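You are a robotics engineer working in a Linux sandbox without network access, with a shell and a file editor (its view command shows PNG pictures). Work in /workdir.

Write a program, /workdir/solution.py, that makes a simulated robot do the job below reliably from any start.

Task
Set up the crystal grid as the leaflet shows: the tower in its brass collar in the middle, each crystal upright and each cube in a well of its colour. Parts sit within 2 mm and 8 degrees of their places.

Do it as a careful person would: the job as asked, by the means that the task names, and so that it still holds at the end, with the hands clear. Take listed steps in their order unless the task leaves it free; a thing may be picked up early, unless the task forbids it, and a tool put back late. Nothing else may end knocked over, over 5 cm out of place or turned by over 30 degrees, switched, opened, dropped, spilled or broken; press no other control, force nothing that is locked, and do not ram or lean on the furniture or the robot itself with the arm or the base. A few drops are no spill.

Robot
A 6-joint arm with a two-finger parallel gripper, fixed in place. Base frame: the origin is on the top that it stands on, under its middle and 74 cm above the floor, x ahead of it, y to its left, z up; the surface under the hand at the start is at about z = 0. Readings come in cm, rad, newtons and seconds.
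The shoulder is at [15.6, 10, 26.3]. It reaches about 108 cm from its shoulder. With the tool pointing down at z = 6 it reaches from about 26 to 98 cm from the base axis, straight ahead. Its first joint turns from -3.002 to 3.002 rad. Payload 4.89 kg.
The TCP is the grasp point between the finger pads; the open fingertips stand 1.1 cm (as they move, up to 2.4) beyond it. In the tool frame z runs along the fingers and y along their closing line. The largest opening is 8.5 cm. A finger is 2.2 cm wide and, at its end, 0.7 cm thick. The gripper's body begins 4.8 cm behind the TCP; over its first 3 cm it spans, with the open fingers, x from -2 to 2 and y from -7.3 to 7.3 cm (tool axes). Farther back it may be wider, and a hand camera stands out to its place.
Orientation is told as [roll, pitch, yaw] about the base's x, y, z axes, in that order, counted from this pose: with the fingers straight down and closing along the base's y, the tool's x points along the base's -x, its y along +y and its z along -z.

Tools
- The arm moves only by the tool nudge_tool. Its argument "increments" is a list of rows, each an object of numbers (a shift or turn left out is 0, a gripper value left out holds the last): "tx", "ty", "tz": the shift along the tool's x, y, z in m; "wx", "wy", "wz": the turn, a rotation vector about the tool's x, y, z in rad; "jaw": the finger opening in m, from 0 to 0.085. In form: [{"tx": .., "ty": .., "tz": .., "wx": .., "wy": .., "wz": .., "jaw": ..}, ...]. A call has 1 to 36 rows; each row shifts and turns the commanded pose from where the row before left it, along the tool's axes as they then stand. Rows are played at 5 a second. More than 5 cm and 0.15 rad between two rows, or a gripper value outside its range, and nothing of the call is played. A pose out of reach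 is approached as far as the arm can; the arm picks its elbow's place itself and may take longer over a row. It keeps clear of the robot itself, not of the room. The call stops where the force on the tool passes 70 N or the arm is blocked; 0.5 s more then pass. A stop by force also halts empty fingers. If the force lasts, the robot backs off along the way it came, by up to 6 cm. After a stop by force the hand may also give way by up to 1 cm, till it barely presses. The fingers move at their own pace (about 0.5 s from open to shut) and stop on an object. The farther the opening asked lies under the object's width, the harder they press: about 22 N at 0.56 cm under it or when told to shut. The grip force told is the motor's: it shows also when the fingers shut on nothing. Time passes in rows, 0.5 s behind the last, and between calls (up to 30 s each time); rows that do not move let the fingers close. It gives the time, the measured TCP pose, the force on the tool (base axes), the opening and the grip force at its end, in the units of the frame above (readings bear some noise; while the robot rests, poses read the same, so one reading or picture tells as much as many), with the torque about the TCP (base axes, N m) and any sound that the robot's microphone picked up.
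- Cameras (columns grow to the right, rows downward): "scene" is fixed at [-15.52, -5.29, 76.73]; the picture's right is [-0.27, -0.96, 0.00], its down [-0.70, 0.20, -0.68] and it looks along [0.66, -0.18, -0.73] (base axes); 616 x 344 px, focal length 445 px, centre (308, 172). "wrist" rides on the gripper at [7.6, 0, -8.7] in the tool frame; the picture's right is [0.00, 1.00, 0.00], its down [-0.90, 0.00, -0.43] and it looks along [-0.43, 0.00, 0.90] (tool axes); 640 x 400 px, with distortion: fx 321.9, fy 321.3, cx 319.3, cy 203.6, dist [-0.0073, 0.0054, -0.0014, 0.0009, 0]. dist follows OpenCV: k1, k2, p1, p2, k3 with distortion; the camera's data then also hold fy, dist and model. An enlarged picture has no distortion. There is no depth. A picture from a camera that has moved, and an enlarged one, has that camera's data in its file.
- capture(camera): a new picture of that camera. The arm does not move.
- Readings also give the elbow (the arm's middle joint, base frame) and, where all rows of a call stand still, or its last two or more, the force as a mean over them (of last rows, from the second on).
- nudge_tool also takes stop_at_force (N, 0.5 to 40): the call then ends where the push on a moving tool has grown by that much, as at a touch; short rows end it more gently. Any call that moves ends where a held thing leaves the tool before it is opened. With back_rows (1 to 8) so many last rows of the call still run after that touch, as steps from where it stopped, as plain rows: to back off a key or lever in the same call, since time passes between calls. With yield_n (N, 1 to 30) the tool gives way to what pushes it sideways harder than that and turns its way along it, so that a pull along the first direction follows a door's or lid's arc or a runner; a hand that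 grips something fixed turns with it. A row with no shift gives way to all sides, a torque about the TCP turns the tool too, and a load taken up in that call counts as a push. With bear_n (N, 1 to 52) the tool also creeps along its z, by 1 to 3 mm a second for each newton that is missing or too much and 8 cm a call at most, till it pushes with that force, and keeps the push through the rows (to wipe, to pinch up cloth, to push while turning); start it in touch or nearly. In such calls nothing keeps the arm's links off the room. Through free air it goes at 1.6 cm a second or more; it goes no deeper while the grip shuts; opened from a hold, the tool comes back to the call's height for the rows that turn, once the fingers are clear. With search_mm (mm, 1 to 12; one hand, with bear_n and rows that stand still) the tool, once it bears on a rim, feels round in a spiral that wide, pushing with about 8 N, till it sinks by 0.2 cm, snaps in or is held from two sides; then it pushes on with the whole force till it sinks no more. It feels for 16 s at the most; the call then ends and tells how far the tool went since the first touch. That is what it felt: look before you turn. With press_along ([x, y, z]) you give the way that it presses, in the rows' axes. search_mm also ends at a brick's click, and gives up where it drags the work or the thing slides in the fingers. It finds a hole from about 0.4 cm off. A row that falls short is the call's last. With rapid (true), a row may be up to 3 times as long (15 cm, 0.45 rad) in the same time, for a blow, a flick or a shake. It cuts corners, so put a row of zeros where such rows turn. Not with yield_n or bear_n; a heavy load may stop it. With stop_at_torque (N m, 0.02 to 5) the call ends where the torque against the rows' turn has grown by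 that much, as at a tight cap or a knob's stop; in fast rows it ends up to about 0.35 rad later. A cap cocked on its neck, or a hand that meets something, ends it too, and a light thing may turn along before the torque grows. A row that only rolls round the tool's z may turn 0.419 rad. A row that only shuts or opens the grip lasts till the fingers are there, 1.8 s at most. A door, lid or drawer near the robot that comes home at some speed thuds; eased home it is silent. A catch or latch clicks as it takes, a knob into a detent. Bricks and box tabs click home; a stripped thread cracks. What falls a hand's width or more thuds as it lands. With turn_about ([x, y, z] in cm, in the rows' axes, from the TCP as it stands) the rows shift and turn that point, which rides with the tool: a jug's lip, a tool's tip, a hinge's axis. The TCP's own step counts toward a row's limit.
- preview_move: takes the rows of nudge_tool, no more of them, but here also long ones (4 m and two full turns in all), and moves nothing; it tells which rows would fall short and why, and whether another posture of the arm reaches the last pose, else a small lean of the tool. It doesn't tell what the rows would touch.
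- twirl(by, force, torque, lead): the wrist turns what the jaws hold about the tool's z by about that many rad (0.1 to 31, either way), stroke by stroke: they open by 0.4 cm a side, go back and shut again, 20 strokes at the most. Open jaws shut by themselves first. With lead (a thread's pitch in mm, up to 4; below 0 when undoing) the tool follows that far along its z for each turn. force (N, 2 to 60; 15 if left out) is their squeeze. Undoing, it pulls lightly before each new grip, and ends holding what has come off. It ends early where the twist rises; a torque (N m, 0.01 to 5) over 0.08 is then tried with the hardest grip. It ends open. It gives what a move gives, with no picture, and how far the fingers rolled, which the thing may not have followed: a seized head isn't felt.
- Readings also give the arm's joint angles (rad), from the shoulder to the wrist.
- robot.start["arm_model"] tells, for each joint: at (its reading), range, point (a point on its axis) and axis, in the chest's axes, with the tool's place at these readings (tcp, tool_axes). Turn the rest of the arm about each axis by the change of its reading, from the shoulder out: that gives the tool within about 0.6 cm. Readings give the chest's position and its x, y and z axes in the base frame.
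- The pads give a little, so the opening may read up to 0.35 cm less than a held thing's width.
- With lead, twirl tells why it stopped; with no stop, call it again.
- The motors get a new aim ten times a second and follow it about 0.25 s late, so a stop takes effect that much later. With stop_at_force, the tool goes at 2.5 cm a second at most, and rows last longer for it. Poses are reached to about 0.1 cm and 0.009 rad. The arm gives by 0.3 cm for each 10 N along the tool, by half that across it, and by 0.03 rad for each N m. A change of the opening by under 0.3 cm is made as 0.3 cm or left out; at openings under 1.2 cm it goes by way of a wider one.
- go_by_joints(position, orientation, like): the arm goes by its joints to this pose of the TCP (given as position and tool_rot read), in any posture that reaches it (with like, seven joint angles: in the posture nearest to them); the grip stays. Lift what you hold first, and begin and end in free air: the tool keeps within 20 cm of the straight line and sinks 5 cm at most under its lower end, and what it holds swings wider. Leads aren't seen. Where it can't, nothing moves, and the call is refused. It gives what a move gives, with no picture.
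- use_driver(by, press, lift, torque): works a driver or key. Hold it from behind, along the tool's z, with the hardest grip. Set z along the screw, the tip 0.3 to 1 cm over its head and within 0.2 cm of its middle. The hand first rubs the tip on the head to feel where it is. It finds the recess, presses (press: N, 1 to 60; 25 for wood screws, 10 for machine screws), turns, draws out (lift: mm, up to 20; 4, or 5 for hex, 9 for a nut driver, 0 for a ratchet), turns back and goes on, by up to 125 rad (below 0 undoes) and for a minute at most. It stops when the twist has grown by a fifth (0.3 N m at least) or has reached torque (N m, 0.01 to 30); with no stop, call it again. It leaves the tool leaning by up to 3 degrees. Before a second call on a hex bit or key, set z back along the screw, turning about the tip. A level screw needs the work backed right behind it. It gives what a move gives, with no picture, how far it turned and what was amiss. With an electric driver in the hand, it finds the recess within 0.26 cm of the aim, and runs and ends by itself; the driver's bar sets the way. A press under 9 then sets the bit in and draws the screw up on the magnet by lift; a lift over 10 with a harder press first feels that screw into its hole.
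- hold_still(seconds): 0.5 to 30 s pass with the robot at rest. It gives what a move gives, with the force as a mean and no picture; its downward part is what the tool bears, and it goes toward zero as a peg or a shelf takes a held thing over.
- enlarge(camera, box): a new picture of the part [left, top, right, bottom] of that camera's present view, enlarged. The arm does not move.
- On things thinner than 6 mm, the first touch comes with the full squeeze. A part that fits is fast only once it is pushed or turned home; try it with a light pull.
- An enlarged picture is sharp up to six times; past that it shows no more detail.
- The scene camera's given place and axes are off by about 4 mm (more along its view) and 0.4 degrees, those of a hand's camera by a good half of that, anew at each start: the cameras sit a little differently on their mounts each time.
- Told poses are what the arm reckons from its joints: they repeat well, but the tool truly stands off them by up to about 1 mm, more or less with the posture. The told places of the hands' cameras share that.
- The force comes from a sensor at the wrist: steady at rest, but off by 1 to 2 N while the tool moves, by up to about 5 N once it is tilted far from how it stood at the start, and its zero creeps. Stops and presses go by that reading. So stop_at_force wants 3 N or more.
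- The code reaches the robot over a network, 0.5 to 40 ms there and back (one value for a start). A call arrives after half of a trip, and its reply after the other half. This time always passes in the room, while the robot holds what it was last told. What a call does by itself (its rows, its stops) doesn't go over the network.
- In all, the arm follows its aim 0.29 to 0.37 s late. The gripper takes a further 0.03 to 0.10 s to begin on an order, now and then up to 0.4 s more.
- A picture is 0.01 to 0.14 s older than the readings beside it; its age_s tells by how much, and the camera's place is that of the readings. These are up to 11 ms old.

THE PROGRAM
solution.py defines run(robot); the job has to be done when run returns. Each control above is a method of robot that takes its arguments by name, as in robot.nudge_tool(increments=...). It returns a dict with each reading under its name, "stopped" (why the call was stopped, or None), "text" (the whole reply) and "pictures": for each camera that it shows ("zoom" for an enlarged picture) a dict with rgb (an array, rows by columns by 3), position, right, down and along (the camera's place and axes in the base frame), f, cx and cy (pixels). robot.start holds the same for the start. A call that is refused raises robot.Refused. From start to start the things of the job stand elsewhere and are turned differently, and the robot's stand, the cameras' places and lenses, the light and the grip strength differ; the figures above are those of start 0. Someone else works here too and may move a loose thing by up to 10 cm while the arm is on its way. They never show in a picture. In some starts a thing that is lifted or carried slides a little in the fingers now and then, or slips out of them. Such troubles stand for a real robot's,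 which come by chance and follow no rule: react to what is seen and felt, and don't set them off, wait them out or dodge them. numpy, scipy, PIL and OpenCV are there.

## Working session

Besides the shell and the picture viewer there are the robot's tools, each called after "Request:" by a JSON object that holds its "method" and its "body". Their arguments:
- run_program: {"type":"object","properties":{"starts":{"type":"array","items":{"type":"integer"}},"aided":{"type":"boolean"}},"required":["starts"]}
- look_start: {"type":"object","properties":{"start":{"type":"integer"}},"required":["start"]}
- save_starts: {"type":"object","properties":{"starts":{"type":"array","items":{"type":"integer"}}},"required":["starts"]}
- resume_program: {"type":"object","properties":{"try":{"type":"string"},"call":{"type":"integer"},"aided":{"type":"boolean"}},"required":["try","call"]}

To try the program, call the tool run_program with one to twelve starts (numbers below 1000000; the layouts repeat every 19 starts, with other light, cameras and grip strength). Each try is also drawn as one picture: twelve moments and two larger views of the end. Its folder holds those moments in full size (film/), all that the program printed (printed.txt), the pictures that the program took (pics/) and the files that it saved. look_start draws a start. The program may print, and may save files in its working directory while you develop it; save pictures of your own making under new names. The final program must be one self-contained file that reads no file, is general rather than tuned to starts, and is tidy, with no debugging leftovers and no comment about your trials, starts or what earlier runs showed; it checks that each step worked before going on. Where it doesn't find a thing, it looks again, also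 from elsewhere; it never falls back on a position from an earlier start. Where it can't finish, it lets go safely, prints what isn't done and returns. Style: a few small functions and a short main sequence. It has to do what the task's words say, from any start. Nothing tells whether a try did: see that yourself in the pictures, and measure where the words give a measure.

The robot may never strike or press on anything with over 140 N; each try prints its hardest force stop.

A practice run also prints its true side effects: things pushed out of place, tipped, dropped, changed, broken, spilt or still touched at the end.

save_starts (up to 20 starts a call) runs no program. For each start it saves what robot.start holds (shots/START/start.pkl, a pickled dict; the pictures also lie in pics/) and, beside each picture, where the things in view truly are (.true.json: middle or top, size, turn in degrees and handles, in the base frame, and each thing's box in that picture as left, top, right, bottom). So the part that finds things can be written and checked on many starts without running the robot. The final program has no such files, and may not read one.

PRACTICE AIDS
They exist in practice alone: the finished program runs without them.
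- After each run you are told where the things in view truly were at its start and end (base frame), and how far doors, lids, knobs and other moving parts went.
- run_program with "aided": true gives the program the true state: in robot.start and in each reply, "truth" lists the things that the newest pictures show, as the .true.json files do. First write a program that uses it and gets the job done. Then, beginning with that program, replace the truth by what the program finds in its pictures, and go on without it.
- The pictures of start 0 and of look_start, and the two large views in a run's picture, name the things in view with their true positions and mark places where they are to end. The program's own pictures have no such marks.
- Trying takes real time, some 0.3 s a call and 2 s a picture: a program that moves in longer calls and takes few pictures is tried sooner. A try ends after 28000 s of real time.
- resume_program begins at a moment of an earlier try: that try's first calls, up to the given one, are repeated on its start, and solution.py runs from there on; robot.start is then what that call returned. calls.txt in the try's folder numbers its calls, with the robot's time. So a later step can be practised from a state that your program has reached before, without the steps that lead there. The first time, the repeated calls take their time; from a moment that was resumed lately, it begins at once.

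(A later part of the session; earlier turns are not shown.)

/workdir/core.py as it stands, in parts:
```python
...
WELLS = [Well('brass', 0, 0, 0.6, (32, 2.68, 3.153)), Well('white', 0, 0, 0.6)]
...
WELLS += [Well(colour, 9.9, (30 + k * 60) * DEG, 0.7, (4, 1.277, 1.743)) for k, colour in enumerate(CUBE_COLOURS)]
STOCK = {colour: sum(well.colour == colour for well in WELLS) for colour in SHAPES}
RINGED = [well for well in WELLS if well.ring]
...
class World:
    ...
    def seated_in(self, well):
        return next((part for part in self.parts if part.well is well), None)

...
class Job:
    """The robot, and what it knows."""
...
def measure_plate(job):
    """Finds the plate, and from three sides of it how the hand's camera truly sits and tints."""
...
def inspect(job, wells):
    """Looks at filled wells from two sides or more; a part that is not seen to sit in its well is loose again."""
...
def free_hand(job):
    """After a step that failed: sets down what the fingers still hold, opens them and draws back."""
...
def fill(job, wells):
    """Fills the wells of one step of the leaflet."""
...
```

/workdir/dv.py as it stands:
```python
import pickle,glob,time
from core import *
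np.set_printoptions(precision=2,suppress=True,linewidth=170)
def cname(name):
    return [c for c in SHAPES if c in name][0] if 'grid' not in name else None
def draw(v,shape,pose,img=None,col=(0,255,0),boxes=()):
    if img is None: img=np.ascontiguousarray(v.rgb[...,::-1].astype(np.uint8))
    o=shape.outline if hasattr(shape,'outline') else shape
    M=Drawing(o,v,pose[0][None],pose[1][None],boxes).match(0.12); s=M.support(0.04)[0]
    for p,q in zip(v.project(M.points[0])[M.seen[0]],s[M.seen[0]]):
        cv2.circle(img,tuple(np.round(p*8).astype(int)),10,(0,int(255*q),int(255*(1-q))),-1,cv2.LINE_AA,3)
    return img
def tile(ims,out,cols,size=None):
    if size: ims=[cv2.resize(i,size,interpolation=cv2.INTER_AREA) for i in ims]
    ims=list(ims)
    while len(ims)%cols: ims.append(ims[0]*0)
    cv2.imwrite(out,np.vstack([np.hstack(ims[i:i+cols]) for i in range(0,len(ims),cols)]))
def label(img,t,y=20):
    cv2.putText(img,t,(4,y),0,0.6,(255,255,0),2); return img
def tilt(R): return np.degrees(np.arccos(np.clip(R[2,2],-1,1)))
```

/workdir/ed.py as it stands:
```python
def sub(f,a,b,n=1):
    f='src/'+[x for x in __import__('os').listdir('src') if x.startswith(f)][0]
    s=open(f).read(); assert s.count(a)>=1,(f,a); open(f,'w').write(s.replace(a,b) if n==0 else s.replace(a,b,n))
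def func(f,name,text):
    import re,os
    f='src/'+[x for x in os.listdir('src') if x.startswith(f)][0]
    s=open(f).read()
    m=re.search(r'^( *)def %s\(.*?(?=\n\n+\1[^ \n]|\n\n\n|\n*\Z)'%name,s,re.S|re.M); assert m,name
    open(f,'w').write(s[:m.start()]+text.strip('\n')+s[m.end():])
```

```bash
cd /workdir && cat src/70_plan.py src/80_job.py src/90_dev.py build.sh
```

```text
# ---------------------------------------------------------------- choosing grasps

HOVER = 9.0
TILTS = np.array([0, 12, -12, 24, -24, 35, -35, 45, -45, 55, -55]) * DEG
LYING_TILTS = np.array([90, -90, 70, -70, 110, -110, 128, -128]) * DEG


def grasp(shape, tilt, skew, foot):
    """The tool in a part's frame: tilted about its closing line, that line skewed from a flat's normal,
    and the fingers ending foot above the part's base."""
    rotation = turn(Z * (skew - np.pi / 2)) @ DOWN @ turn(Y * tilt)
    middle = Z * (foot + 0.8 * max(np.cos(tilt), 0) + 1.1 * abs(np.sin(tilt)) - shape.height / 2)
    return middle - rotation[:, 2] * (fingertip(shape.width) - 0.8), rotation


def cheapest(options):
    return sorted((option for option in options if option.cost < np.inf), key=lambda option: option.cost)


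def crowding(gap):
    return 4 * max(1.2 - gap, 0) ** 2


class Pick:
    """One way to take a part: hold is the tool in the part's frame, width what the fingers will read."""

    def __init__(self, world, part, hold, width):
        self.part, self.hold, self.width, self.cost = part, hold, width, np.inf
        first = self.tool()
        steep, up = -first[1][2, 2], first[1][2] * (1, 0, 1)
        if steep < 0.55 or (first[1] @ CAMERA_AXIS)[2] > -0.45 or world.bumped(backed(first, HOVER)):
            return
        for room in 1.6, 0.9:
            tips = to_world(first, np.vstack([hand_points(w)[are_tips(hand_points(w))] for w in (width, width + room)]))
            short = max(np.max(0.22 + world.ground.height(tips, 0.25) - tips[:, 2]), 0) / np.linalg.norm(up)
            tool = to_world(first, unit(up) * short), first[1]
            if short > 0.7 or not all(Posture(backed(tool, by)).possible(0.5) for by in (0, HOVER)):
                continue
            gap = min(world.clearance([backed(tool, by) for by in (0, 2, 4.5, HOVER)], width + room, but=part),
                      world.clearance([raised(tool, by) for by in (0, 2, 5)], width, but=part))
            cost = crowding(gap) + 2.5 * np.arccos(min(steep, 1)) + 0.7 * (room < 1) + short
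            if gap > 0.15 and cost < self.cost:
                self.cost, self.opening, self.hold = cost, width + room, compose(inverse(part.pose), tool)
            if gap > 0.6:
                break

    def tool(self):
        return compose(self.part.pose, self.hold)


def picks(world, part, tilts, skews, foot, ways):
    """The grasps that have room, the cheapest first. ways are the turns after which the part takes the same grasp."""
    shape = part.shape
    return cheapest(Pick(world, part, compose((np.zeros(3), way), grasp(shape, tilt, skew, foot)),
                         shape.width / (1 if shape.round else np.cos(skew)))
                    for tilt in tilts for skew in skews for way in ways)


def placing_cost(world, part, tool):
    """How awkward it is to set a part down and let go with the tool there; infinite where it can't be done."""
    if tool[1][2, 2] > -0.55 or world.bumped(raised(tool, 6)):
        return np.inf
    if not all(Posture(pose).possible(0.5) for pose in (tool, raised(tool, 9), backed(tool, 6))):
        return np.inf
    way = [tool, raised(tool, 2), raised(tool, 5), backed(tool, 3), backed(tool, 6)]
    gap = world.clearance(way, part.shape.width + 1, but=part)
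    return crowding(gap) + 2.5 * np.arccos(min(-tool[1][2, 2], 1)) if gap > 0.2 else np.inf


def swing(a, b):
    """The cost of the time that the hand takes to turn from one pose to another."""
    return 0.25 * abs(Posture(a).roll - Posture(b).roll)


class Plan:
    """Take a part and bring it to goal, which is its seat in well, or a free spot if there is no well."""

    def __init__(self, cost, pick, goal, well=None):
        self.cost, self.pick, self.goal, self.well = cost, pick, goal, well


def priced(world, tool, options, goals):
    """The cheapest few plans that join each of these picks with one of these goals (pose, well, extra cost)."""
    plans, costs = [], {}
    for pick in options:
        found = []
        for goal, well, extra in goals:
            place = compose(goal, pick.hold)
            key = tuple(np.r_[place[0], place[1].ravel()].round(2))
            if key not in costs:
                costs[key] = placing_cost(world, pick.part, place)
            if costs[key] < np.inf:
                cost = pick.cost + costs[key] + extra + swing(tool, pick.tool()) + swing(pick.tool(), place)
                found.append(Plan(cost, pick, goal, well))
        plans += cheapest(found)[:4]
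    return cheapest(plans)[:20]


def plans_for_wells(world, part, wells, tool, tilts, any_face):
    """Ways to bring a part straight into a well of its colour; with any_face, a cube with the face up that is up now."""
    shape, wells = part.shape, [well for well in wells if well.colour == part.colour]
    skews = np.array([0, 20, 40]) * DEG if shape.round else [0]
    foot = 3.0 if shape is TOWER else wells[0].depth + 0.3
    top = part.pose[1].T @ nearest_turn(part.pose[1], CUBE_TURNS, np.eye(3)) if any_face else np.eye(3)
    goals = [(compose(world.seat(well), (np.zeros(3), spin @ top.T)), well, 0) for well in wells
             if world.is_free(well, part) for spin in shape.spins]
    return priced(world, tool, picks(world, part, tilts, skews, foot, top @ shape.spins), goals)


def free_spots(world, part, away=0.0):
    """Level places with room round them, well within reach; the handiest first."""
    ground = world.ground
    grid = np.array([(x, y, 0.0) for x in np.arange(-32, 33, 2) for y in np.arange(-30, 9, 2)])
    spots = to_world(ground.board, grid) * (1, 1, 0)
    room = 1.5 + part.shape.radius
    good = (ground.height(spots, room) == ground.height(spots, -room)) & (gap_to_boxes(STAND, spots) > 14)
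    good &= np.linalg.norm((spots - ground.plate[0])[:, :2], axis=1) > PLATE_RADIUS + room + 2
    good &= np.abs(np.linalg.norm(spots - SHOULDER * X, axis=1) - 56) < 22
    distance = np.linalg.norm((spots - part.pose[0])[:, :2], axis=1)
    nearest = np.min([np.linalg.norm((spots - other.pose[0])[:, :2], axis=1) for other in world.parts if other is not part]
                     + [np.full(len(spots), 14.0)], axis=0)
    good &= (nearest > 3 + room) & (distance >= away)
    order = np.argsort(np.where(good, 0.25 * distance - nearest, np.inf))[:good.sum()]
    chosen = []
    for spot in spots[order]:
        if len(chosen) < 4 and all(np.linalg.norm((spot - other)[:2]) > 7 for other in chosen):
            chosen.append(spot + Z * ground.height(spot))
    return chosen


def poses_on(spot, shape, rotation):
    """Poses of a part that rests on a spot, in this attitude but facing any way."""
    level = levelled(shape, rotation[None])[0][0]
    place = spot - Z * (shape.corners @ level[2]).min()
    return [(place, turn(Z * yaw) @ level) for yaw in np.arange(0, 360, 30) * DEG]


def standing_picks(world, part):
    """The grasps in which a part can be stood on its base."""
    shape = part.shape
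    found = picks(world, part, TILTS, np.array([0, 30]) * DEG if shape.sides == 6 else [0],
                  max(0.3, shape.height / 2 - 2.2), shape.spins)
    return [pick for pick in found if to_world(pick.hold, hand_points(pick.width + 1))[:, 2].min() > -shape.height / 2]


def plans_to_stand(world, part, tool, away=0.0):
    """Ways to stand a part upright on a free spot."""
    goals = [(pose, None, 0.3 * rank) for rank, spot in enumerate(free_spots(world, part, away))
             for pose in poses_on(spot, part.shape, np.eye(3))]
    return priced(world, tool, standing_picks(world, part)[:5], goals)


def plans_to_shift(world, part, tool, away):
    """Ways to lay a part, as it lies, on a free spot from which it can be stood up."""
    shape, goals = part.shape, []
    for rank, spot in enumerate(free_spots(world, part, away)[:3]):
        for pose in poses_on(spot, shape, part.pose[1]):
            then, parts = Part(part.colour, pose), world.parts
            world.parts = [other for other in parts if other is not part]
            goals += [(pose, None, 0.3 * rank + pick.cost) for pick in standing_picks(world, then)[:1]]
            world.parts = parts
    skews = np.array([0, 30]) * DEG if shape.sides == 6 else [0]
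    tilts, ways = (TILTS, CUBE_TURNS) if shape is CUBE else (np.r_[TILTS, LYING_TILTS], shape.spins)
    return priced(world, tool, picks(world, part, tilts, skews, max(0.6, shape.height / 2 - 1.6), ways)[:6], goals)


def plans_for(world, parts, wells, tool):
    """Ways to get on with filling these wells, the most direct first."""
    middle = world.ground.plate[0]
    parts = sorted(parts, key=lambda part: (part.tries - 3 * world.on_plate(part), np.linalg.norm(part.pose[0] - middle)))
    awkward = []
    for part in parts:
        plans = []
        for tilts, limit in (TILTS[:1], 3), (TILTS[1:5], 3), (TILTS[5:], 4):
            plans = cheapest(plans + plans_for_wells(world, part, wells, tool, tilts, part.shape is CUBE and part.tries > 4))
            yield from (plan for plan in plans if plan.cost < limit)
            plans = [plan for plan in plans if plan.cost >= limit]
        awkward += plans
    lying = [part for part in parts if part.pose[1][2, 2] < 0.7]
    for part in lying:
        yield from plans_to_stand(world, part, tool)
    for part in lying:
        yield from plans_to_shift(world, part, tool, 4)
    yield from cheapest(awkward)
    for part in parts:
        yield from plans_for_wells(world, part, wells, tool, TILTS, True) if part.shape is CUBE else ()
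        yield from plans_to_stand(world, part, tool, 6)
    for other in world.loose():
        if other.tries < 4 and (world.on_plate(other) or any(0 < np.linalg.norm(other.pose[0] - p.pose[0]) < 9 for p in parts)):
            yield from plans_to_stand(world, other, tool, 12)
            yield from plans_to_shift(world, other, tool, 12)


# ---------------------------------------------------------------- looking

class Job:
    """The robot, and what it knows."""

    def __init__(self, robot):
        self.robot, self.arm, self.world = robot, Arm(robot), None
        self.lens = View(robot.start['pictures']['wrist'])
        self.mount, self.cast = np.zeros(6), np.zeros(2)
        self.part = self.load = None
        self.eyes = []

    def picture(self, corners=None):
        corners = np.r_[0, 0, self.lens.size] if corners is None else corners
        reply = self.robot.enlarge(camera='wrist', box=[int(c) for c in corners])
        return View(reply['pictures']['zoom'], self.mount)

    def close_up(self, view, point, radius):
        """An enlarged picture round a point of a whole one."""
        size, ratio = self.lens.size, self.lens.f / view.f
        half = np.minimum(np.array([1.6, 1]) * max(radius * view.scale(point) * ratio, size[1] / 12), size / 2)
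        middle = np.clip(self.lens.centre + (view.project(point) - view.centre) * ratio, half, size - half)
        return self.picture(np.r_[middle - half, middle + half].round())

    def screens(self, parts=()):
        """The boxes that hide things from the hand's camera."""
        load = [(compose(self.arm.tool, self.load[1]), self.load[0].half)] if self.load else []
        fingers = hand_boxes(self.arm.width, self.arm.tool)[:-3]
        return self.world.ground.fixtures + fingers + load + [part.box() for part in parts]

    def route(self, goal, opening=None):
        opening = max(self.arm.width, opening or 0)
        ways = routes(self.world, self.arm.aim, goal, opening, self.load)
        return next((way for way in itertools.islice(ways, 4) if self.arm.can_follow(way + [goal])), None)

    def travel(self, goal, opening=None):
        """Goes to a pose through free air. A pose that the hand did not get to is not tried again."""
        way = self.route(goal, opening)
        arrived = way and self.arm.follow(way, opening=opening)
        self.check_hold()
        if not arrived:
            self.world.bumps.append(goal)
            raise Trouble('the hand did not get where it was to go')

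    def check_hold(self):
        if self.load and not self.arm.holds(self.load[0]):
            raise Trouble('the part is no longer in the fingers')


def look_at(job, point, distance, tilts=(0.2, 0), yaws=np.arange(0, 360, 15) * DEG):
    """Brings the hand's camera to face a point, from a side where it has not been lately."""
    sight = turn(Y * 0.17) @ CAMERA_AXIS
    options = []
    for yaw, (rank, tilt) in itertools.product(yaws, enumerate(tilts)):
        rotation = turn(Z * yaw) @ DOWN @ turn(Y * -tilt)
        eye = point - rotation @ sight * distance
        tool = eye - rotation @ CAMERA, rotation
        if Posture(tool).possible(2):
            cost = 4 * swing(job.arm.aim, tool) + 0.02 * np.linalg.norm(tool[0] - job.arm.aim[0]) + rank
            cost += sum(6 * np.exp(-np.sum((eye - old) ** 2) / 15 ** 2) for old in job.eyes)
            cost += 20 * behind(job.world.ground.fixtures, eye, point + 9 * np.array([X, -X, Y, -Y, 0 * Z])).mean()
            options.append((cost, eye, tool))
    for _, eye, tool in sorted(options, key=lambda option: option[0])[:12]:
        way = job.world.clearance([tool], 8.5) > 1.5 and job.route(tool, 8.5)
        if way and job.arm.follow(way, opening=8.5):
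            job.eyes = job.eyes[-7:] + [eye]
            return True
    return False


def identify(job, view, point, hint, boxes):
    """The part that lies round this point, if an enlarged picture plainly shows one."""
    zoom = job.close_up(view, point, 6.5 if hint == 'white' else 4.5)
    best = None, 3.5
    for shape in sorted((COLLAR, TOWER, CRYSTAL, CUBE), key=lambda shape: shape is not SHAPES[hint]):
        pose, evidence, share = fit_loose_part(shape, zoom, zoom.project(point), job.world.ground, boxes)
        colour = share > 0.68 and evidence > max(best[1], 12 * shape.round) and colour_of(shape, zoom, pose, job.cast)
        if colour:
            best = Part(colour, pose), evidence
            if colour == hint and share > 0.8:
                break
    return best[0]


def scan(job, anew=None):
    """Updates the loose parts from what the hand's camera shows now; anew is one to measure in any case."""
    world, view = job.world, job.picture()
    plain, odd, tints = foreground(view, world.ground, job.screens(), job.cast)
    doubtful = [anew] if anew in world.parts else []
    for part in world.loose():
        mask = silhouette(view, part.corners()) & plain
        spots = to_world(part.pose, part.shape.skin)
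        in_sight = view.shows(spots) & ~behind(job.screens(p for p in world.parts if p is not part), view.eye, spots)
        if part is not anew and in_sight.mean() > 0.85 and mask.sum() > 100 and odd[mask].mean() < 0.25:
            doubtful.append(part)
    world.lose(doubtful)
    for part in world.parts:
        odd &= ~silhouette(view, part.corners(), 0.4) if view.shows(part.pose[0], -100) else True
    leads = [(part.colour, part.pose[0]) for part in doubtful]
    leads += [(colour, view.at_height(pixel, 1.5 + world.ground.height(view.at_height(pixel, 2.0))))
< truncated lines 296-406 >
...[0] - place)[:2]) > 0.25:
        return -1
    if colour_of(shape, zoom, pose, job.cast) not in (None, well.colour):
        return -1
    part.pose = pose
    return int(evidence[best] > against)


def look_in_hand(job, view, lifted=True):
    """Measures how the load sits in the fingers: sideways while it still rests, and how far it slid once lifted.

    Unless the picture plainly tells otherwise, it is taken to sit as it did."""
    shape, held = job.load
    tool = job.arm.tool
    place, rotation = compose(tool, held)
    closing = tool[1][:, 1]
    ahead = unit(np.cross(closing, Z))
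    up = np.cross(ahead, closing)
    on_corners = shape.sides == 6 and abs(np.sin(3 * np.arccos(np.clip(held[1][1, 0], -1, 1)))) > 0.2
    spins = (0, 0.5, -0.5) if on_corners and not shape.round else (0,)
    if lifted:
        shifts, pitches = [-up * slide for slide in (0, 0.3, -0.3, 0.6, 0.9, 1.3)], (0, 0.15, -0.15, 0.35, -0.35)
        slack = 0.03, 0.03, 0.15, 0.02, 0.02, 0.05
    else:
        shifts, pitches = [ahead * slide for slide in (0, 0.3, -0.3)], (0,)
        slack = 0.2, 0.1, 0.015, 0.01, 0.01, 0.05
    starts = [(place + shift, turn(closing * pitch) @ rotation @ turn(Z * spin))
              for shift in shifts for pitch in pitches for spin in spins]
    places, turns, evidence, share = refit(shape, view, starts, slack, np.column_stack([ahead, closing, up]),
                                           hand_boxes(job.arm.width + 0.1, tool)[:6])
    pitched = np.abs(np.cross(rotation[:, 2], turns[:, :, 2]) @ closing)
    best = np.argmax(evidence - 7 * pitched - np.minimum(2.5 * np.linalg.norm(places - place, axis=1), 0.5))
    if share[best] > 0.5:
        job.load = shape, compose(inverse(tool), (places[best], turns[best]))


# ---------------------------------------------------------------- handling

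def take(job, plan):
    """Goes over the part, measures it again and grips it."""
    arm, world, pick = job.arm, job.world, plan.pick
    old = pick.part
    job.travel(backed(pick.tool(), HOVER), pick.opening)
    near = [part for part in scan(job, old) if part.colour == old.colour and np.linalg.norm(part.pose[0] - old.pose[0]) < 1]
    if not near or angle_between(near[0].pose[1], old.pose[1]) > 0.25:
        raise Trouble('the part does not lie as it did')
    part = near[0]
    part.tries += 1
    pick = Pick(world, part, pick.hold, pick.width)
    if pick.cost == np.inf:
        raise Trouble('there is no room for the fingers')
    tool = pick.tool()
    if not (arm.follow([backed(tool, HOVER - 1), backed(tool, 5)], opening=pick.opening)
            and arm.follow([tool], step=0.5, stop_at_force=6)):
        world.bumps.append(backed(tool, HOVER))
        raise Trouble('the fingers met something')
    arm.grip(0)
    world.lose([part])
    if not arm.holds(part.shape):
        raise Trouble('the fingers did not shut on the part')
    place, rotation = compose(inverse(arm.tool), part.pose)
    job.part, job.load = part, (part.shape, (place * (1, 0, 1), rotation if part.shape.round else inverse(pick.hold)[1]))
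    look_in_hand(job, job.picture(), lifted=False)


def tool_for(job, goal):
    return compose(goal, inverse(job.load[1]))


def let_go(job):
    """Opens the fingers a little and draws them back along their length."""
    arm = job.arm
    arm.grip(min(max(arm.width, job.load[0].width if job.load else 0) + 1.0, 8.5))
    job.part = job.load = None
    arm.follow([backed(arm.aim, 6)])


def insert(job, plan):
    """Lowers the load into its well. Tells whether it is past the rim, from where it slips home once let go."""
    arm, world, well = job.arm, job.world, plan.well
    spin = world.seat(well)[1].T @ plan.goal[1]
    mouth = COLLAR.height if well.colour == 'white' else well.depth

    def home():
        return tool_for(job, compose(world.seat(well), (np.zeros(3), spin)))

    def measure():
        job.check_hold()
        view = job.picture()
        look_in_hand(job, view)
        return follow_plate(job, view)

    for _ in range(3):
        job.travel(raised(home(), mouth + 7))
        if measure():
            break
    for _ in range(3):
        if world.clearance([home()], arm.width) < -0.1 or not world.is_free(well):
            return False
        arm.follow([raised(home(), max(arm.aim[0][2] - home()[0][2], mouth + 1)), raised(home(), mouth + 1)])
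        measure()
        arm.follow([raised(home(), mouth + 0.5)])
        arm.follow([raised(home(), -0.1)], step=0.15, stop_at_force=7)
        job.check_hold()
        if arm.tool[0][2] - home()[0][2] < mouth - 0.08:
            return True
        arm.follow([raised(arm.aim, 1)])
    return False


def set_down(job, goal):
    """Lowers the load on a free spot till it touches."""
    job.travel(raised(tool_for(job, goal), 4))
    look_in_hand(job, job.picture())
    shape, held = job.load
    rotation = job.arm.aim[1] @ held[1]
    tool = tool_for(job, (goal[0], levelled(shape, rotation[None])[0][0]))
    job.arm.follow([raised(tool, 3), raised(tool, 1)])
    job.arm.follow([raised(tool, -0.3)], step=0.12, stop_at_force=3.5)
    job.check_hold()


def put_aside(job):
    """Sets the load down on a free spot, the way it is held."""
    job.part.pose = compose(job.arm.tool, job.load[1])
    for spot in free_spots(job.world, job.part):
        for goal in poses_on(spot, job.part.shape, job.part.pose[1]):
            tool = tool_for(job, goal)
            if placing_cost(job.world, job.part, tool) < np.inf and job.route(raised(tool, 4)):
                return set_down(job, goal)
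    raise Trouble('there is no free spot')


def release(job, well=None):
    """Lets go of the load where it is, and looks at the result."""
    world, part = job.world, job.part
    part.pose, part.well = compose(job.arm.tool, job.load[1]), well
    if well:
        part.pose = world.seat(well)[0], part.pose[1]
    let_go(job)
    world.lost.remove(part)
    world.parts.append(part)
    job.arm.follow([backed(job.arm.aim, HOVER - 6)])
    if not well:
        scan(job, part)
    elif check_seat(job, job.picture(), well) < 1:
        inspect(job, [well])


def carry_out(job, plan):
    """Takes a part and puts it in its well or on its spot."""
    take(job, plan)
    if not plan.well:
        set_down(job, plan.goal)
        release(job)
    elif insert(job, plan):
        release(job, plan.well)
    else:
        raise Trouble('the part did not go in')


def inspect(job, wells):
    """Looks at filled wells from two sides or more; a part that is not seen to sit in its well is loose again."""
    world = job.world
    votes = {well: 0 for well in wells if world.seated_in(well)}
    for _ in range(4):
        unsettled = [well for well, vote in votes.items() if abs(vote) < 2]
        if unsettled and look_at(job, world.ground.plate[0], 30):
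            view = job.picture()
            follow_plate(job, view)
            for well in unsettled:
                votes[well] += check_seat(job, view, well)
    for well, vote in votes.items():
        if vote < 0:
            world.seated_in(well).well = None


def free_hand(job):
    """After a step that failed: sets down what the fingers still hold, opens them and draws back."""
    arm = job.arm
    arm.rest()
    if job.load and arm.width > 1.5:
        try:
            put_aside(job)
            return release(job)
        except Trouble:
            if arm.width > 1.5:
                arm.follow([raised(arm.aim, 1 - arm.aim[0][2])], step=0.3, stop_at_force=4)
    if arm.opening == 0:
        let_go(job)
    elif arm.aim[0][2] < 10:
        arm.follow([backed(arm.aim, 6)])


def feasible(job, plan):
    """Whether there is a way for the whole plan, and the arm can follow it."""
    world, pick = job.world, plan.pick
    tool, place = pick.tool(), compose(plan.goal, pick.hold)
    there = next(routes(world, job.arm.aim, backed(tool, HOVER), max(pick.opening, job.arm.width)), None)
    parts, world.parts = world.parts, [part for part in world.parts if part is not pick.part]
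    onward = next(routes(world, tool, raised(place, 8), pick.width, (pick.part.shape, inverse(pick.hold))), None)
    world.parts = parts
    if there is None or onward is None:
        return False
    return job.arm.can_follow(there[::-4][::-1] + [tool] + onward[::-4][::-1] + [place, backed(place, HOVER)])


def fill(job, wells):
    """Fills the wells of one step of the leaflet."""
    world = job.world
    for _ in range(8 + 3 * len(wells)):
        empty = [well for well in wells if not world.seated_in(well)]
        if not empty:
            return
        search(job)
        plans = plans_for(world, world.loose([well.colour for well in empty]), empty, job.arm.aim)
        plan = next((plan for plan in plans if feasible(job, plan)), None)
        if plan is None:
            return
        try:
            carry_out(job, plan)
        except Trouble:
            last_seen = job.arm.tool[0]
            free_hand(job)
            search(job, last_seen)


def run(robot):
    job = Job(robot)
    try:
        measure_plate(job)
    except Trouble as trouble:
        print(f'Nothing is done: {trouble}.')
        return
    for _ in range(3):
        for step in WELLS[:1], WELLS[1:2], WELLS[2:8], WELLS[8:]:
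            fill(job, step)
        inspect(job, WELLS[1:])
        empty = [well.colour for well in WELLS if not job.world.seated_in(well)]
        if not empty:
            return
    print('Not in their wells:', ', '.join(empty))


# ---- dev logging
import time as _t, pickle as _p, functools as _f, traceback as _tb
np.set_printoptions(precision=2, suppress=True, linewidth=200)
_S = dict(clock=0, log=[], pics=[], t0=_t.time())
def _log(*a):
    _S['log'].append('%6.1f ' % _S['clock'] + ' '.join(str(x) for x in a))
def _ps(p):
    return '%s y%.0f t%.0f' % (p[0].round(2), yaw_of(p[1]) / DEG, np.arccos(np.clip(abs(p[1][2, 2]), 0, 1)) / DEG) + (' top%s' % p[1][:, 2].round(1) if abs(p[1][2, 2]) < 0.98 else '')
def _wrap(name, after=None, before=None, owner=None):
    fn = getattr(owner, name) if owner else globals()[name]
    @_f.wraps(fn)
    def w(*a, **k):
        b = before(*a, **k) if before else None
        r = fn(*a, **k)
        if after: after(r, b, *a, **k)
        return r
    setattr(owner, name, w) if owner else globals().__setitem__(name, w)
def _read(r, b, arm, reply):
    _S['clock'] = reply['clock']; _S['reply'] = reply
    if reply.get('stopped') and 'sank' not in reply['stopped']: _log('   STOP', reply['stopped'][:60], arm.tool[0], 'F', arm.force, 'w', arm.width)
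_wrap('read', _read, owner=Arm)
def _follow(r, b, arm, poses, step=4.9, opening=None, **g):
    if g or not r: _log('   follow', r, g, 'err', poses and arm.tool[0] - poses[-1][0], 'F', arm.force - b, 'w', arm.width)
_wrap('follow', _follow, lambda arm, *a, **k: arm.force, owner=Arm)
_wrap('can_follow', lambda r, b, arm, poses: r or _log('   preview no', poses[-1][0]), owner=Arm)
def _truth(reply):
    for t in reply.get('truth') or ():
        k = t['name'], round(t.get('tilt', 0) / 30)
        if 'cube' in t['name'] and _S.get(t['name']) != k: _S[t['name']] = k; _log('      truth', t['name'], t['centre'], 'tilt', t['tilt'])
    _S['truth'] = reply.get('truth')
    return reply
def _pic(r, b, job, corners=None):
    _S['view'] = r
    _S['pics'].append(dict(clock=_S['clock'], jpg=cv2.imencode('.jpg', r.rgb[..., ::-1].astype(np.uint8), [1, 95])[1], told=r.told, f=r.f, centre=r.centre, mount=job.mount, tool=job.arm.tool, width=job.arm.width, load=job.load and (job.load[0].height, job.load[1]), cast=job.cast, truth=_S.get('truth'),
        plate=job.world and job.world.ground.plate, board=job.world and job.world.ground.board, parts=job.world and [(p.colour, p.pose, p.well and WELLS.index(p.well)) for p in job.world.parts]))
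def _n(): return '#%d' % (len(_S['pics']) - 1)
_wrap('picture', _pic, owner=Job)
def _bf(r, b, *a, **k): _S['fit0'] = _S.get('fit'); i = r[2].argmax(); _S['fit'] = (r[0][i], r[1][i]), r[2][i], r[3][i]
_wrap('refit', _bf)
_wrap('fit_loose_part', lambda r, b, sh, *a: _S.setdefault('fits', []).append('%.1f:%.0f/%.2f' % (sh.height, r[1], r[2])))
_wrap('identify', lambda r, b, job, view, point, hint, boxes: _log('   id', _n(), hint, point.round(1), '->', r and r.colour, r and _ps(r.pose), *_S.pop('fits')))
_wrap('scan', lambda r, b, job, anew=None: _log('  scan', b, 'missing', job.world.missing() or ''), lambda *a: '#%d' % len(_S['pics']))
_wrap('look_at', lambda r, b, job, point, *a: _log('  look_at', point.round(), r, _ps(job.arm.tool)))
_wrap('measure_plate', lambda r, b, job: _log('plate', _ps(job.world.ground.plate), 'mount', job.mount[:3], job.mount[3:] * 100, 'cast', job.cast))
_wrap('fit_plate', lambda r, b, *a, **k: _S.__setitem__('ps', r[1]))
_wrap('follow_plate', lambda r, b, job, view: _log('   plate', _n(), r, job.world.ground.plate[0] - b[0], '%.3f sh %.2f' % (angle_between(b[1], job.world.ground.plate[1]), _S['ps'])), lambda job, view: job.world.ground.plate)
_wrap('look_in_hand', lambda r, b, job, view, lifted=1: _log('   hand' if lifted else '   grip', _n(), True, job.load[1][0] - b[0], Rotation.from_matrix(job.load[1][1] @ b[1].T).as_rotvec() / DEG, 'ev %.1f sh %.2f' % _S['fit'][1:], 'w', job.arm.width), lambda job, view, lifted=1: job.load[1])
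def _cs(r, b, job, view, well):
    d = compose(inverse(b[0]), _S['fit'][0]) if _n() != b[1] else None
    _log('   seat', _n(), well.colour, r, *([] if d is None else [d[0], Rotation.from_matrix(d[1]).as_rotvec() / DEG, 'ev %.1f sh %.2f' % _S['fit'][1:], 'alt %.1f' % _S['fit0'][1]]))
_wrap('check_seat', _cs, lambda job, view, well: (job.world.seat(well), _n()))
_wrap('carry_out', None, lambda job, plan: _log('PLAN', plan.pick.part.colour, _ps(plan.pick.part.pose), 'well' if plan.well else 'SPOT', plan.goal[0].round(1), 'cost %.1f/%.1f' % (plan.cost, plan.pick.cost), 'pick', _ps(plan.pick.tool()), 'place', _ps(compose(plan.goal, plan.pick.hold)), 'open', plan.pick.opening))
_wrap('take', lambda r, b, job, plan: _log('  took', job.part.colour, 'w', job.arm.width))
_wrap('insert', lambda r, b, job, plan: _log('  insert', r))
_wrap('free_hand', None, lambda job: _log('TROUBLE', __import__('sys').exc_info()[1]))
_run = run
def run(robot):
    class Spy:
        def __getattr__(self, name):
            v = getattr(robot, name)
            return (lambda **k: _truth(v(**k))) if name == 'enlarge' else v
    try:
        _run(Spy())
    except BaseException:
        _log(_tb.format_exc()); print(_tb.format_exc()[-600:])
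    finally:
        open('log.txt', 'w').write('\n'.join(_S['log']) + '\n'); _p.dump(_S['pics'], open('pics.pkl', 'wb'))
        print('sim %.0f real %.0f cpu %.0f pics %d troubles %d spots %d' % (_S['clock'], _t.time() - _S['t0'], _t.process_time(), len(_S['pics']), sum('TROUBLE' in l for l in _S['log']), sum('SPOT' in l for l in _S['log'])))
cat src/[1-8]*.py > core.py; cat core.py src/90_dev.py > solution.py
```

```bash
cd /workdir && sed -n 85,215p src/80_job.py
```

```text
def scan(job, anew=None):
    """Updates the loose parts from what the hand's camera shows now; anew is one to measure in any case."""
    world, view = job.world, job.picture()
    plain, odd, tints = foreground(view, world.ground, job.screens(), job.cast)
    doubtful = [anew] if anew in world.parts else []
    for part in world.loose():
        mask = silhouette(view, part.corners()) & plain
        spots = to_world(part.pose, part.shape.skin)
        in_sight = view.shows(spots) & ~behind(job.screens(p for p in world.parts if p is not part), view.eye, spots)
        if part is not anew and in_sight.mean() > 0.85 and mask.sum() > 100 and odd[mask].mean() < 0.25:
            doubtful.append(part)
    world.lose(doubtful)
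    for part in world.parts:
        odd &= ~silhouette(view, part.corners(), 0.4) if view.shows(part.pose[0], -100) else True
    leads = [(part.colour, part.pose[0]) for part in doubtful]
    leads += [(colour, view.at_height(pixel, 1.5 + world.ground.height(view.at_height(pixel, 2.0))))
              for colour, pixel in blobs(view, odd, tints)[:24]]
    found, tried = [], []
    for colour, point in leads:
        if behind([part.box() for part in found], view.eye, point[None] + unit(point - view.eye) * 5)[0]:
            continue
        if any(np.linalg.norm(point - other) < 1.2 for other in tried):
            continue
        tried.append(point)
        part = identify(job, view, point, colour, job.screens(found + [p for p in world.parts if p.well]))
        if part:
            world.add(part, found)
            found.append(part)
    return found


def search(job, first=None, rounds=1):
    """Looks over the table, from one side after another, till every part is accounted for."""
    board = job.world.ground.board
    ends = sorted([(28, -5), (-28, -5)], key=lambda end: np.linalg.norm(to_world(board, np.r_[end, 0]) - job.arm.aim[0]))
    spots = ends + ends[::-1] + [(0, 0), (0, -24), (28, -26), (42, 8), (0, 4), (-42, 8), (-28, -26)]
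    points = ([] if first is None else [first * (1, 1, 0) + Z]) + [to_world(board, np.r_[spot, -1.7]) for spot in spots]
    for point in points * rounds:
        if not job.world.missing():
            return
        if look_at(job, point, 38):
            scan(job)


def spot_plate(job):
    """The plate's rough pose from the scene camera or, looking round from high up, from the hand's."""
    views = [View(job.robot.start['pictures']['scene']), job.lens]
    for bearing in np.array([-35, 0, 35, -65, 0]) * DEG:
        pose, quality = max((search_plate(view, (45, 0), 75, 0.5) for view in views), key=lambda found: found[1])
        if quality > 0.6:
            return pose
        goal = heading(bearing) * 55 + Z * 45, turn(Z * bearing) @ DOWN
        way = way_over(job.arm.aim, goal, np.zeros((1, 3)), 45, True)
        if job.arm.can_follow(way):
            job.arm.follow(way, opening=8.5)
        views = [View(job.robot.capture(camera='scene')['pictures']['scene']), job.picture()]
    raise Trouble('the plate was not found')


def measure_plate(job):
    """Finds the plate, and from three sides of it how the hand's camera truly sits and tints."""
    job.world = World(spot_plate(job))
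    views, poses = [], []
    for k in range(8):
        plate = job.world.ground.plate
        start = np.arctan2(plate[0][1], plate[0][0]) - 0.3
        yaws = start + (1.6, 0, -1.6)[k % 3] + np.array([0, 0.3, -0.3])
        if look_at(job, plate[0], 29, (0,), yaws):
            view = job.picture()
            pose, share = lock_on_plate(view, search_plate(view, plate[0], 20, 0.3)[0], job.screens())
            if poses and np.linalg.norm(pose[0] - poses[-1][0]) > 1.5 and share > 0.5:
                views, poses = [], []
            if share > 0.5:
                views, poses = views + [view], poses + [pose]
        if len(views) == 3:
            break
    else:
        raise Trouble('the plate could not be measured')
    job.mount, plate = calibrate(views, poses)
    job.world = World(plate)
    bare = np.array([heading(a) * 14.5 for a in np.arange(0, 360, 2) * DEG if abs(np.sin(a)) < 0.8]) - Z * 1.8
    job.cast = np.median(np.vstack([tint(view.colours(to_world(plate, bare))[view.shows(to_world(plate, bare))])
                                    for view in views]), axis=0) - BOARD_TINT
    job.eyes = []


def follow_plate(job, view):
    """Measures the plate again from where the hand is. Tells whether it is still where it was."""
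    world = job.world
    old, boxes = world.ground.plate, job.screens(world.parts)
    pose, share = fit_plate(view, old, boxes, slack=(0.3, 0.3, 0.1, 0.003, 0.003, 0.01))
    if share < 0.5:
        pose, share = lock_on_plate(view, search_plate(view, old[0], 20, 0.3)[0], job.screens())
    if share < 0.5:
        return True
    world.ground.plate = new = pose[0], turn(Z * yaw_of(pose[1]))
    for part in world.parts:
        if part.well:
            part.pose = compose(new, compose(inverse(old), part.pose))
    return np.linalg.norm(new[0] - old[0]) + 10 * angle_between(new[1], old[1]) < 1


def check_seat(job, view, well):
    """By an enlarged picture: 1 if its part sits in a well, -1 if it does not, 0 if that is not plain."""
    world, shape = job.world, SHAPES[well.colour]
    part, (place, upright) = world.seated_in(well), world.seat(well)
    rotation = upright
    if shape is CUBE:
        rotation = nearest_turn(upright, CUBE_TURNS, part.pose[1])
    elif shape is COLLAR:
        rotation = turn(Z * yaw_of(part.pose[1]))
    sunk = box((-4, 4), (-4, 4), (-3, -0.03), compose(world.ground.plate, well.pose))
    boxes = job.screens(other for other in world.parts if other is not part) + [sunk]
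    if not view.shows(place, 20) or Drawing(shape.outline, view, place[None], rotation[None], boxes).length.sum() < 7:
        return 0
    zoom = job.close_up(view, place, shape.radius + 1)
    base = place - Z * shape.height / 2
    leans = [turn(upright @ heading(way) * lean) for lean in (0.2, 0.4) for way in np.arange(0, 360, 30) * DEG]
    astray = [(base + Z * shape.width / 2 * np.hypot(*lean[2, :2]) + lean @ (place - base), lean @ rotation) for lean in leans]
    astray += [(place + Z * up, rotation) for up in (0.6, 0.9)]
    places, turns, evidence, _ = refit(shape, zoom, astray, (0.06, 0.06, 0.03, 0.02, 0.02, 0.1), boxes=boxes)
    against = evidence[(places[:, 2] > place[2] + 0.4) | (turns[:, 2] @ rotation[2] < np.cos(0.13))].max(initial=0)
    seated = [(place + 0.09 * shift, turn(Z * yaw) @ rotation) for shift in (0 * X, X, -X, Y, -Y) for yaw in (0, -0.06, 0.06)]
    places, turns, evidence, share = refit(shape, zoom, seated, (0.06, 0.06, 0.03, 0.01, 0.01, 0.05), boxes=boxes)
    best = evidence.argmax()
    pose = places[best], turns[best]
    if share[best] < 0.55 or evidence[best] < against - 1 or np.linalg.norm((pose[0] - place)[:2]) > 0.25:
        return -1
    if colour_of(shape, zoom, pose, job.cast) not in (None, well.colour):
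```

```bash
cd /workdir && cat ed.py && cat t_plan.py && cat t_end.py && cat t_jam.py && ls runs | tail -15
```

```text
def sub(f,a,b,n=1):
    f='src/'+[x for x in __import__('os').listdir('src') if x.startswith(f)][0]
    s=open(f).read(); assert s.count(a)>=1,(f,a); open(f,'w').write(s.replace(a,b) if n==0 else s.replace(a,b,n))
def func(f,name,text):
    import re,os
    f='src/'+[x for x in os.listdir('src') if x.startswith(f)][0]
    s=open(f).read()
    m=re.search(r'^( *)def %s\(.*?(?=\n\n+\1[^ \n]|\n\n\n|\n*\Z)'%name,s,re.S|re.M); assert m,name
    open(f,'w').write(s[:m.start()]+text.strip('\n')+s[m.end():])
from dv import *
import sys
POS=pickle.load(open('poses.pkl','rb')); C=pickle.load(open('calib.pkl','rb'))
class FA:
    width=8.5
    def can_follow(s,p): return True
class J: pass
for f,(m,P) in C.items():
    L=pickle.load(open(f,'rb')); W=World(P)
    for e in L:
        if e['tag']=='near':
            t=e['target']; c=cname(t['name']); v=View(e['pic'],m); W.add(Part(c,fit_loose_part(SHAPES[c],v,v.project(np.array(t['centre'])),W.ground)[0]))
    j=J(); j.world=W; j.arm=FA(); j.arm.aim=(P[0]+Z*20,DOWN); out=[]; t0=time.time()
    for step in WELLS[:1], WELLS[1:2], WELLS[2:8], WELLS[8:]:
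        for _ in range(12):
            empty=[w for w in step if not W.seated_in(w)]
            if not empty: break
            pl=next((p for p in plans_for(W,W.loose([w.colour for w in empty]),empty,j.arm.aim) if feasible(j,p)),None)
            if pl is None: out.append('NOPLAN '+str([w.colour for w in empty])); break
            pt=pl.pick.part; place=compose(pl.goal,pl.pick.hold); ti=180-tilt(pl.pick.tool()[1])
            if pl.cost>2.5 or not pl.well: out.append('%s%s %.1f t%.0f/%.0f'%(pt.colour,'' if pl.well else ' SPOT',pl.cost,ti,180-tilt(place[1])))
            pt.pose=pl.goal; pt.well=pl.well; j.arm.aim=backed(place,HOVER); j.arm.width=pt.shape.width+1
    print(f[9:-8],'%.0fs'%(time.time()-t0),out)
import pickle,sys,glob,numpy as np
from core import *
np.set_printoptions(precision=2,suppress=True,linewidth=200)
for d in sorted(sum([glob.glob('runs/%s*'%a) for a in sys.argv[1:]],[])):
    L=pickle.load(open(d+'/pics.pkl','rb'))
    tr=[e['truth'] for e in L if e.get('truth') and sum(abs(t['centre'][2]-3.1)<0.25 for t in e['truth'])>=5]
    if not tr: print(d,'no truth'); continue
    T=tr[-1]; print(d[5:],[(t['name'][:6],t['tilt']) for t in T if t.get('tilt',0)>1 and 'leaflet' not in t['name']])
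import re,sys,glob,numpy as np
np.set_printoptions(precision=2,suppress=True,linewidth=200)
res={}
for f in sorted(sum([glob.glob('runs/%s*/log.txt'%a) for a in sys.argv[1:]],[])):
    L=open(f).read().split('\n'); c=None
    for i,l in enumerate(L):
        m=re.search(r'took (\w+)',l)
        if m: c=m[1]; k={'brass':'collar','white':'tower','pink':'crystal','purple':'crystal'}.get(c,'cube')
        m=re.search(r"follow (\w+) \{'stop_at_force': (9|6|7)\} err \[(.*?)\]",l)
        if m and ' plate #' in ''.join(L[i-2:i]):
            mouth={'collar':.6,'tower':1.6,'crystal':.9,'cube':.7}[k]
            short=float(m[3].split()[2])-0.1
            res.setdefault(k,[]).append(short if short<0.25 else mouth-short+10)
for k,v in res.items():
    v=np.array(v); print(k,len(v),'home',np.percentile(v[v<5],[0,50,100]),'jam depth below mouth',np.sort(v[v>5]-10))
014_start12
014_start13
014_start14
014_start15
014_start16
014_start18
014_start6
014_start7
014_start8
014_start9
015_start8
016_start8
017_start8
018_start8
019_start8
```

```bash
cd /workdir && python - <<'E'
from ed import *
func('80','run','''
def set_up(job):
    """Goes through the steps of the leaflet, checks the whole grid, and makes good what is amiss."""
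    for _ in range(3):
        for step in STEPS:
            fill(job, step)
        inspect(job, WELLS[1:])
        if all(job.world.seated_in(well) for well in WELLS):
            return


def run(robot):
    job = Job(robot)
    try:
        measure_plate(job)
        set_up(job)
    except (Trouble, robot.Refused) as trouble:
        print(f'Stopped: {trouble}.')
        free_hand(job)
    empty = [well.colour for well in WELLS if not (job.world and job.world.seated_in(well))]
    print('Not in their wells: ' + ', '.join(empty) if empty else 'All parts sit in their wells.')
''')
sub('10',"STOCK = {","STEPS = WELLS[:1], WELLS[1:2], WELLS[2:8], WELLS[8:]\nSTOCK = {")
sub('80',"""        except Trouble:
            last_seen""","""        except (Trouble, job.robot.Refused):
            last_seen""")
E
sh build.sh; python -c "import core"; cat t_one.py
```

```text
from dv import *
import sys
C=pickle.load(open('calib.pkl','rb'))
f=[k for k in C if 'start17' in k][0]; m,P=C[f]
L=pickle.load(open(f,'rb')); W=World(P)
for e in L:
    if e['tag']=='near':
        t=e['target']; c=cname(t['name']); v=View(e['pic'],m); W.add(Part(c,fit_loose_part(SHAPES[c],v,v.project(np.array(t['centre'])),W.ground)[0]))
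red=[p for p in W.parts if p.colour=='red'][0]
W.parts=[red]+[p for p in W.parts if p.colour=='green']
tool=(P[0]+Z*20,DOWN)
class FA:
    width=3.2; aim=tool
    def can_follow(s,p): return True
class J: world=W; arm=FA()
for k in range(3):
    print(red.pose[0], red.pose[1][:,2])
    sp=standing_picks(W,red); print('picks',[(round(p.cost,1),p.tool()[1][:,2].round(2)) for p in sp[:6]]); print('spots',free_spots(W,red,0))
    pl=plans_to_stand(W,red,tool); print('stand',[(round(p.cost,1),feasible(J,p)) for p in pl])
    red.pose=plans_to_shift(W,red,tool,4)[0].goal
```

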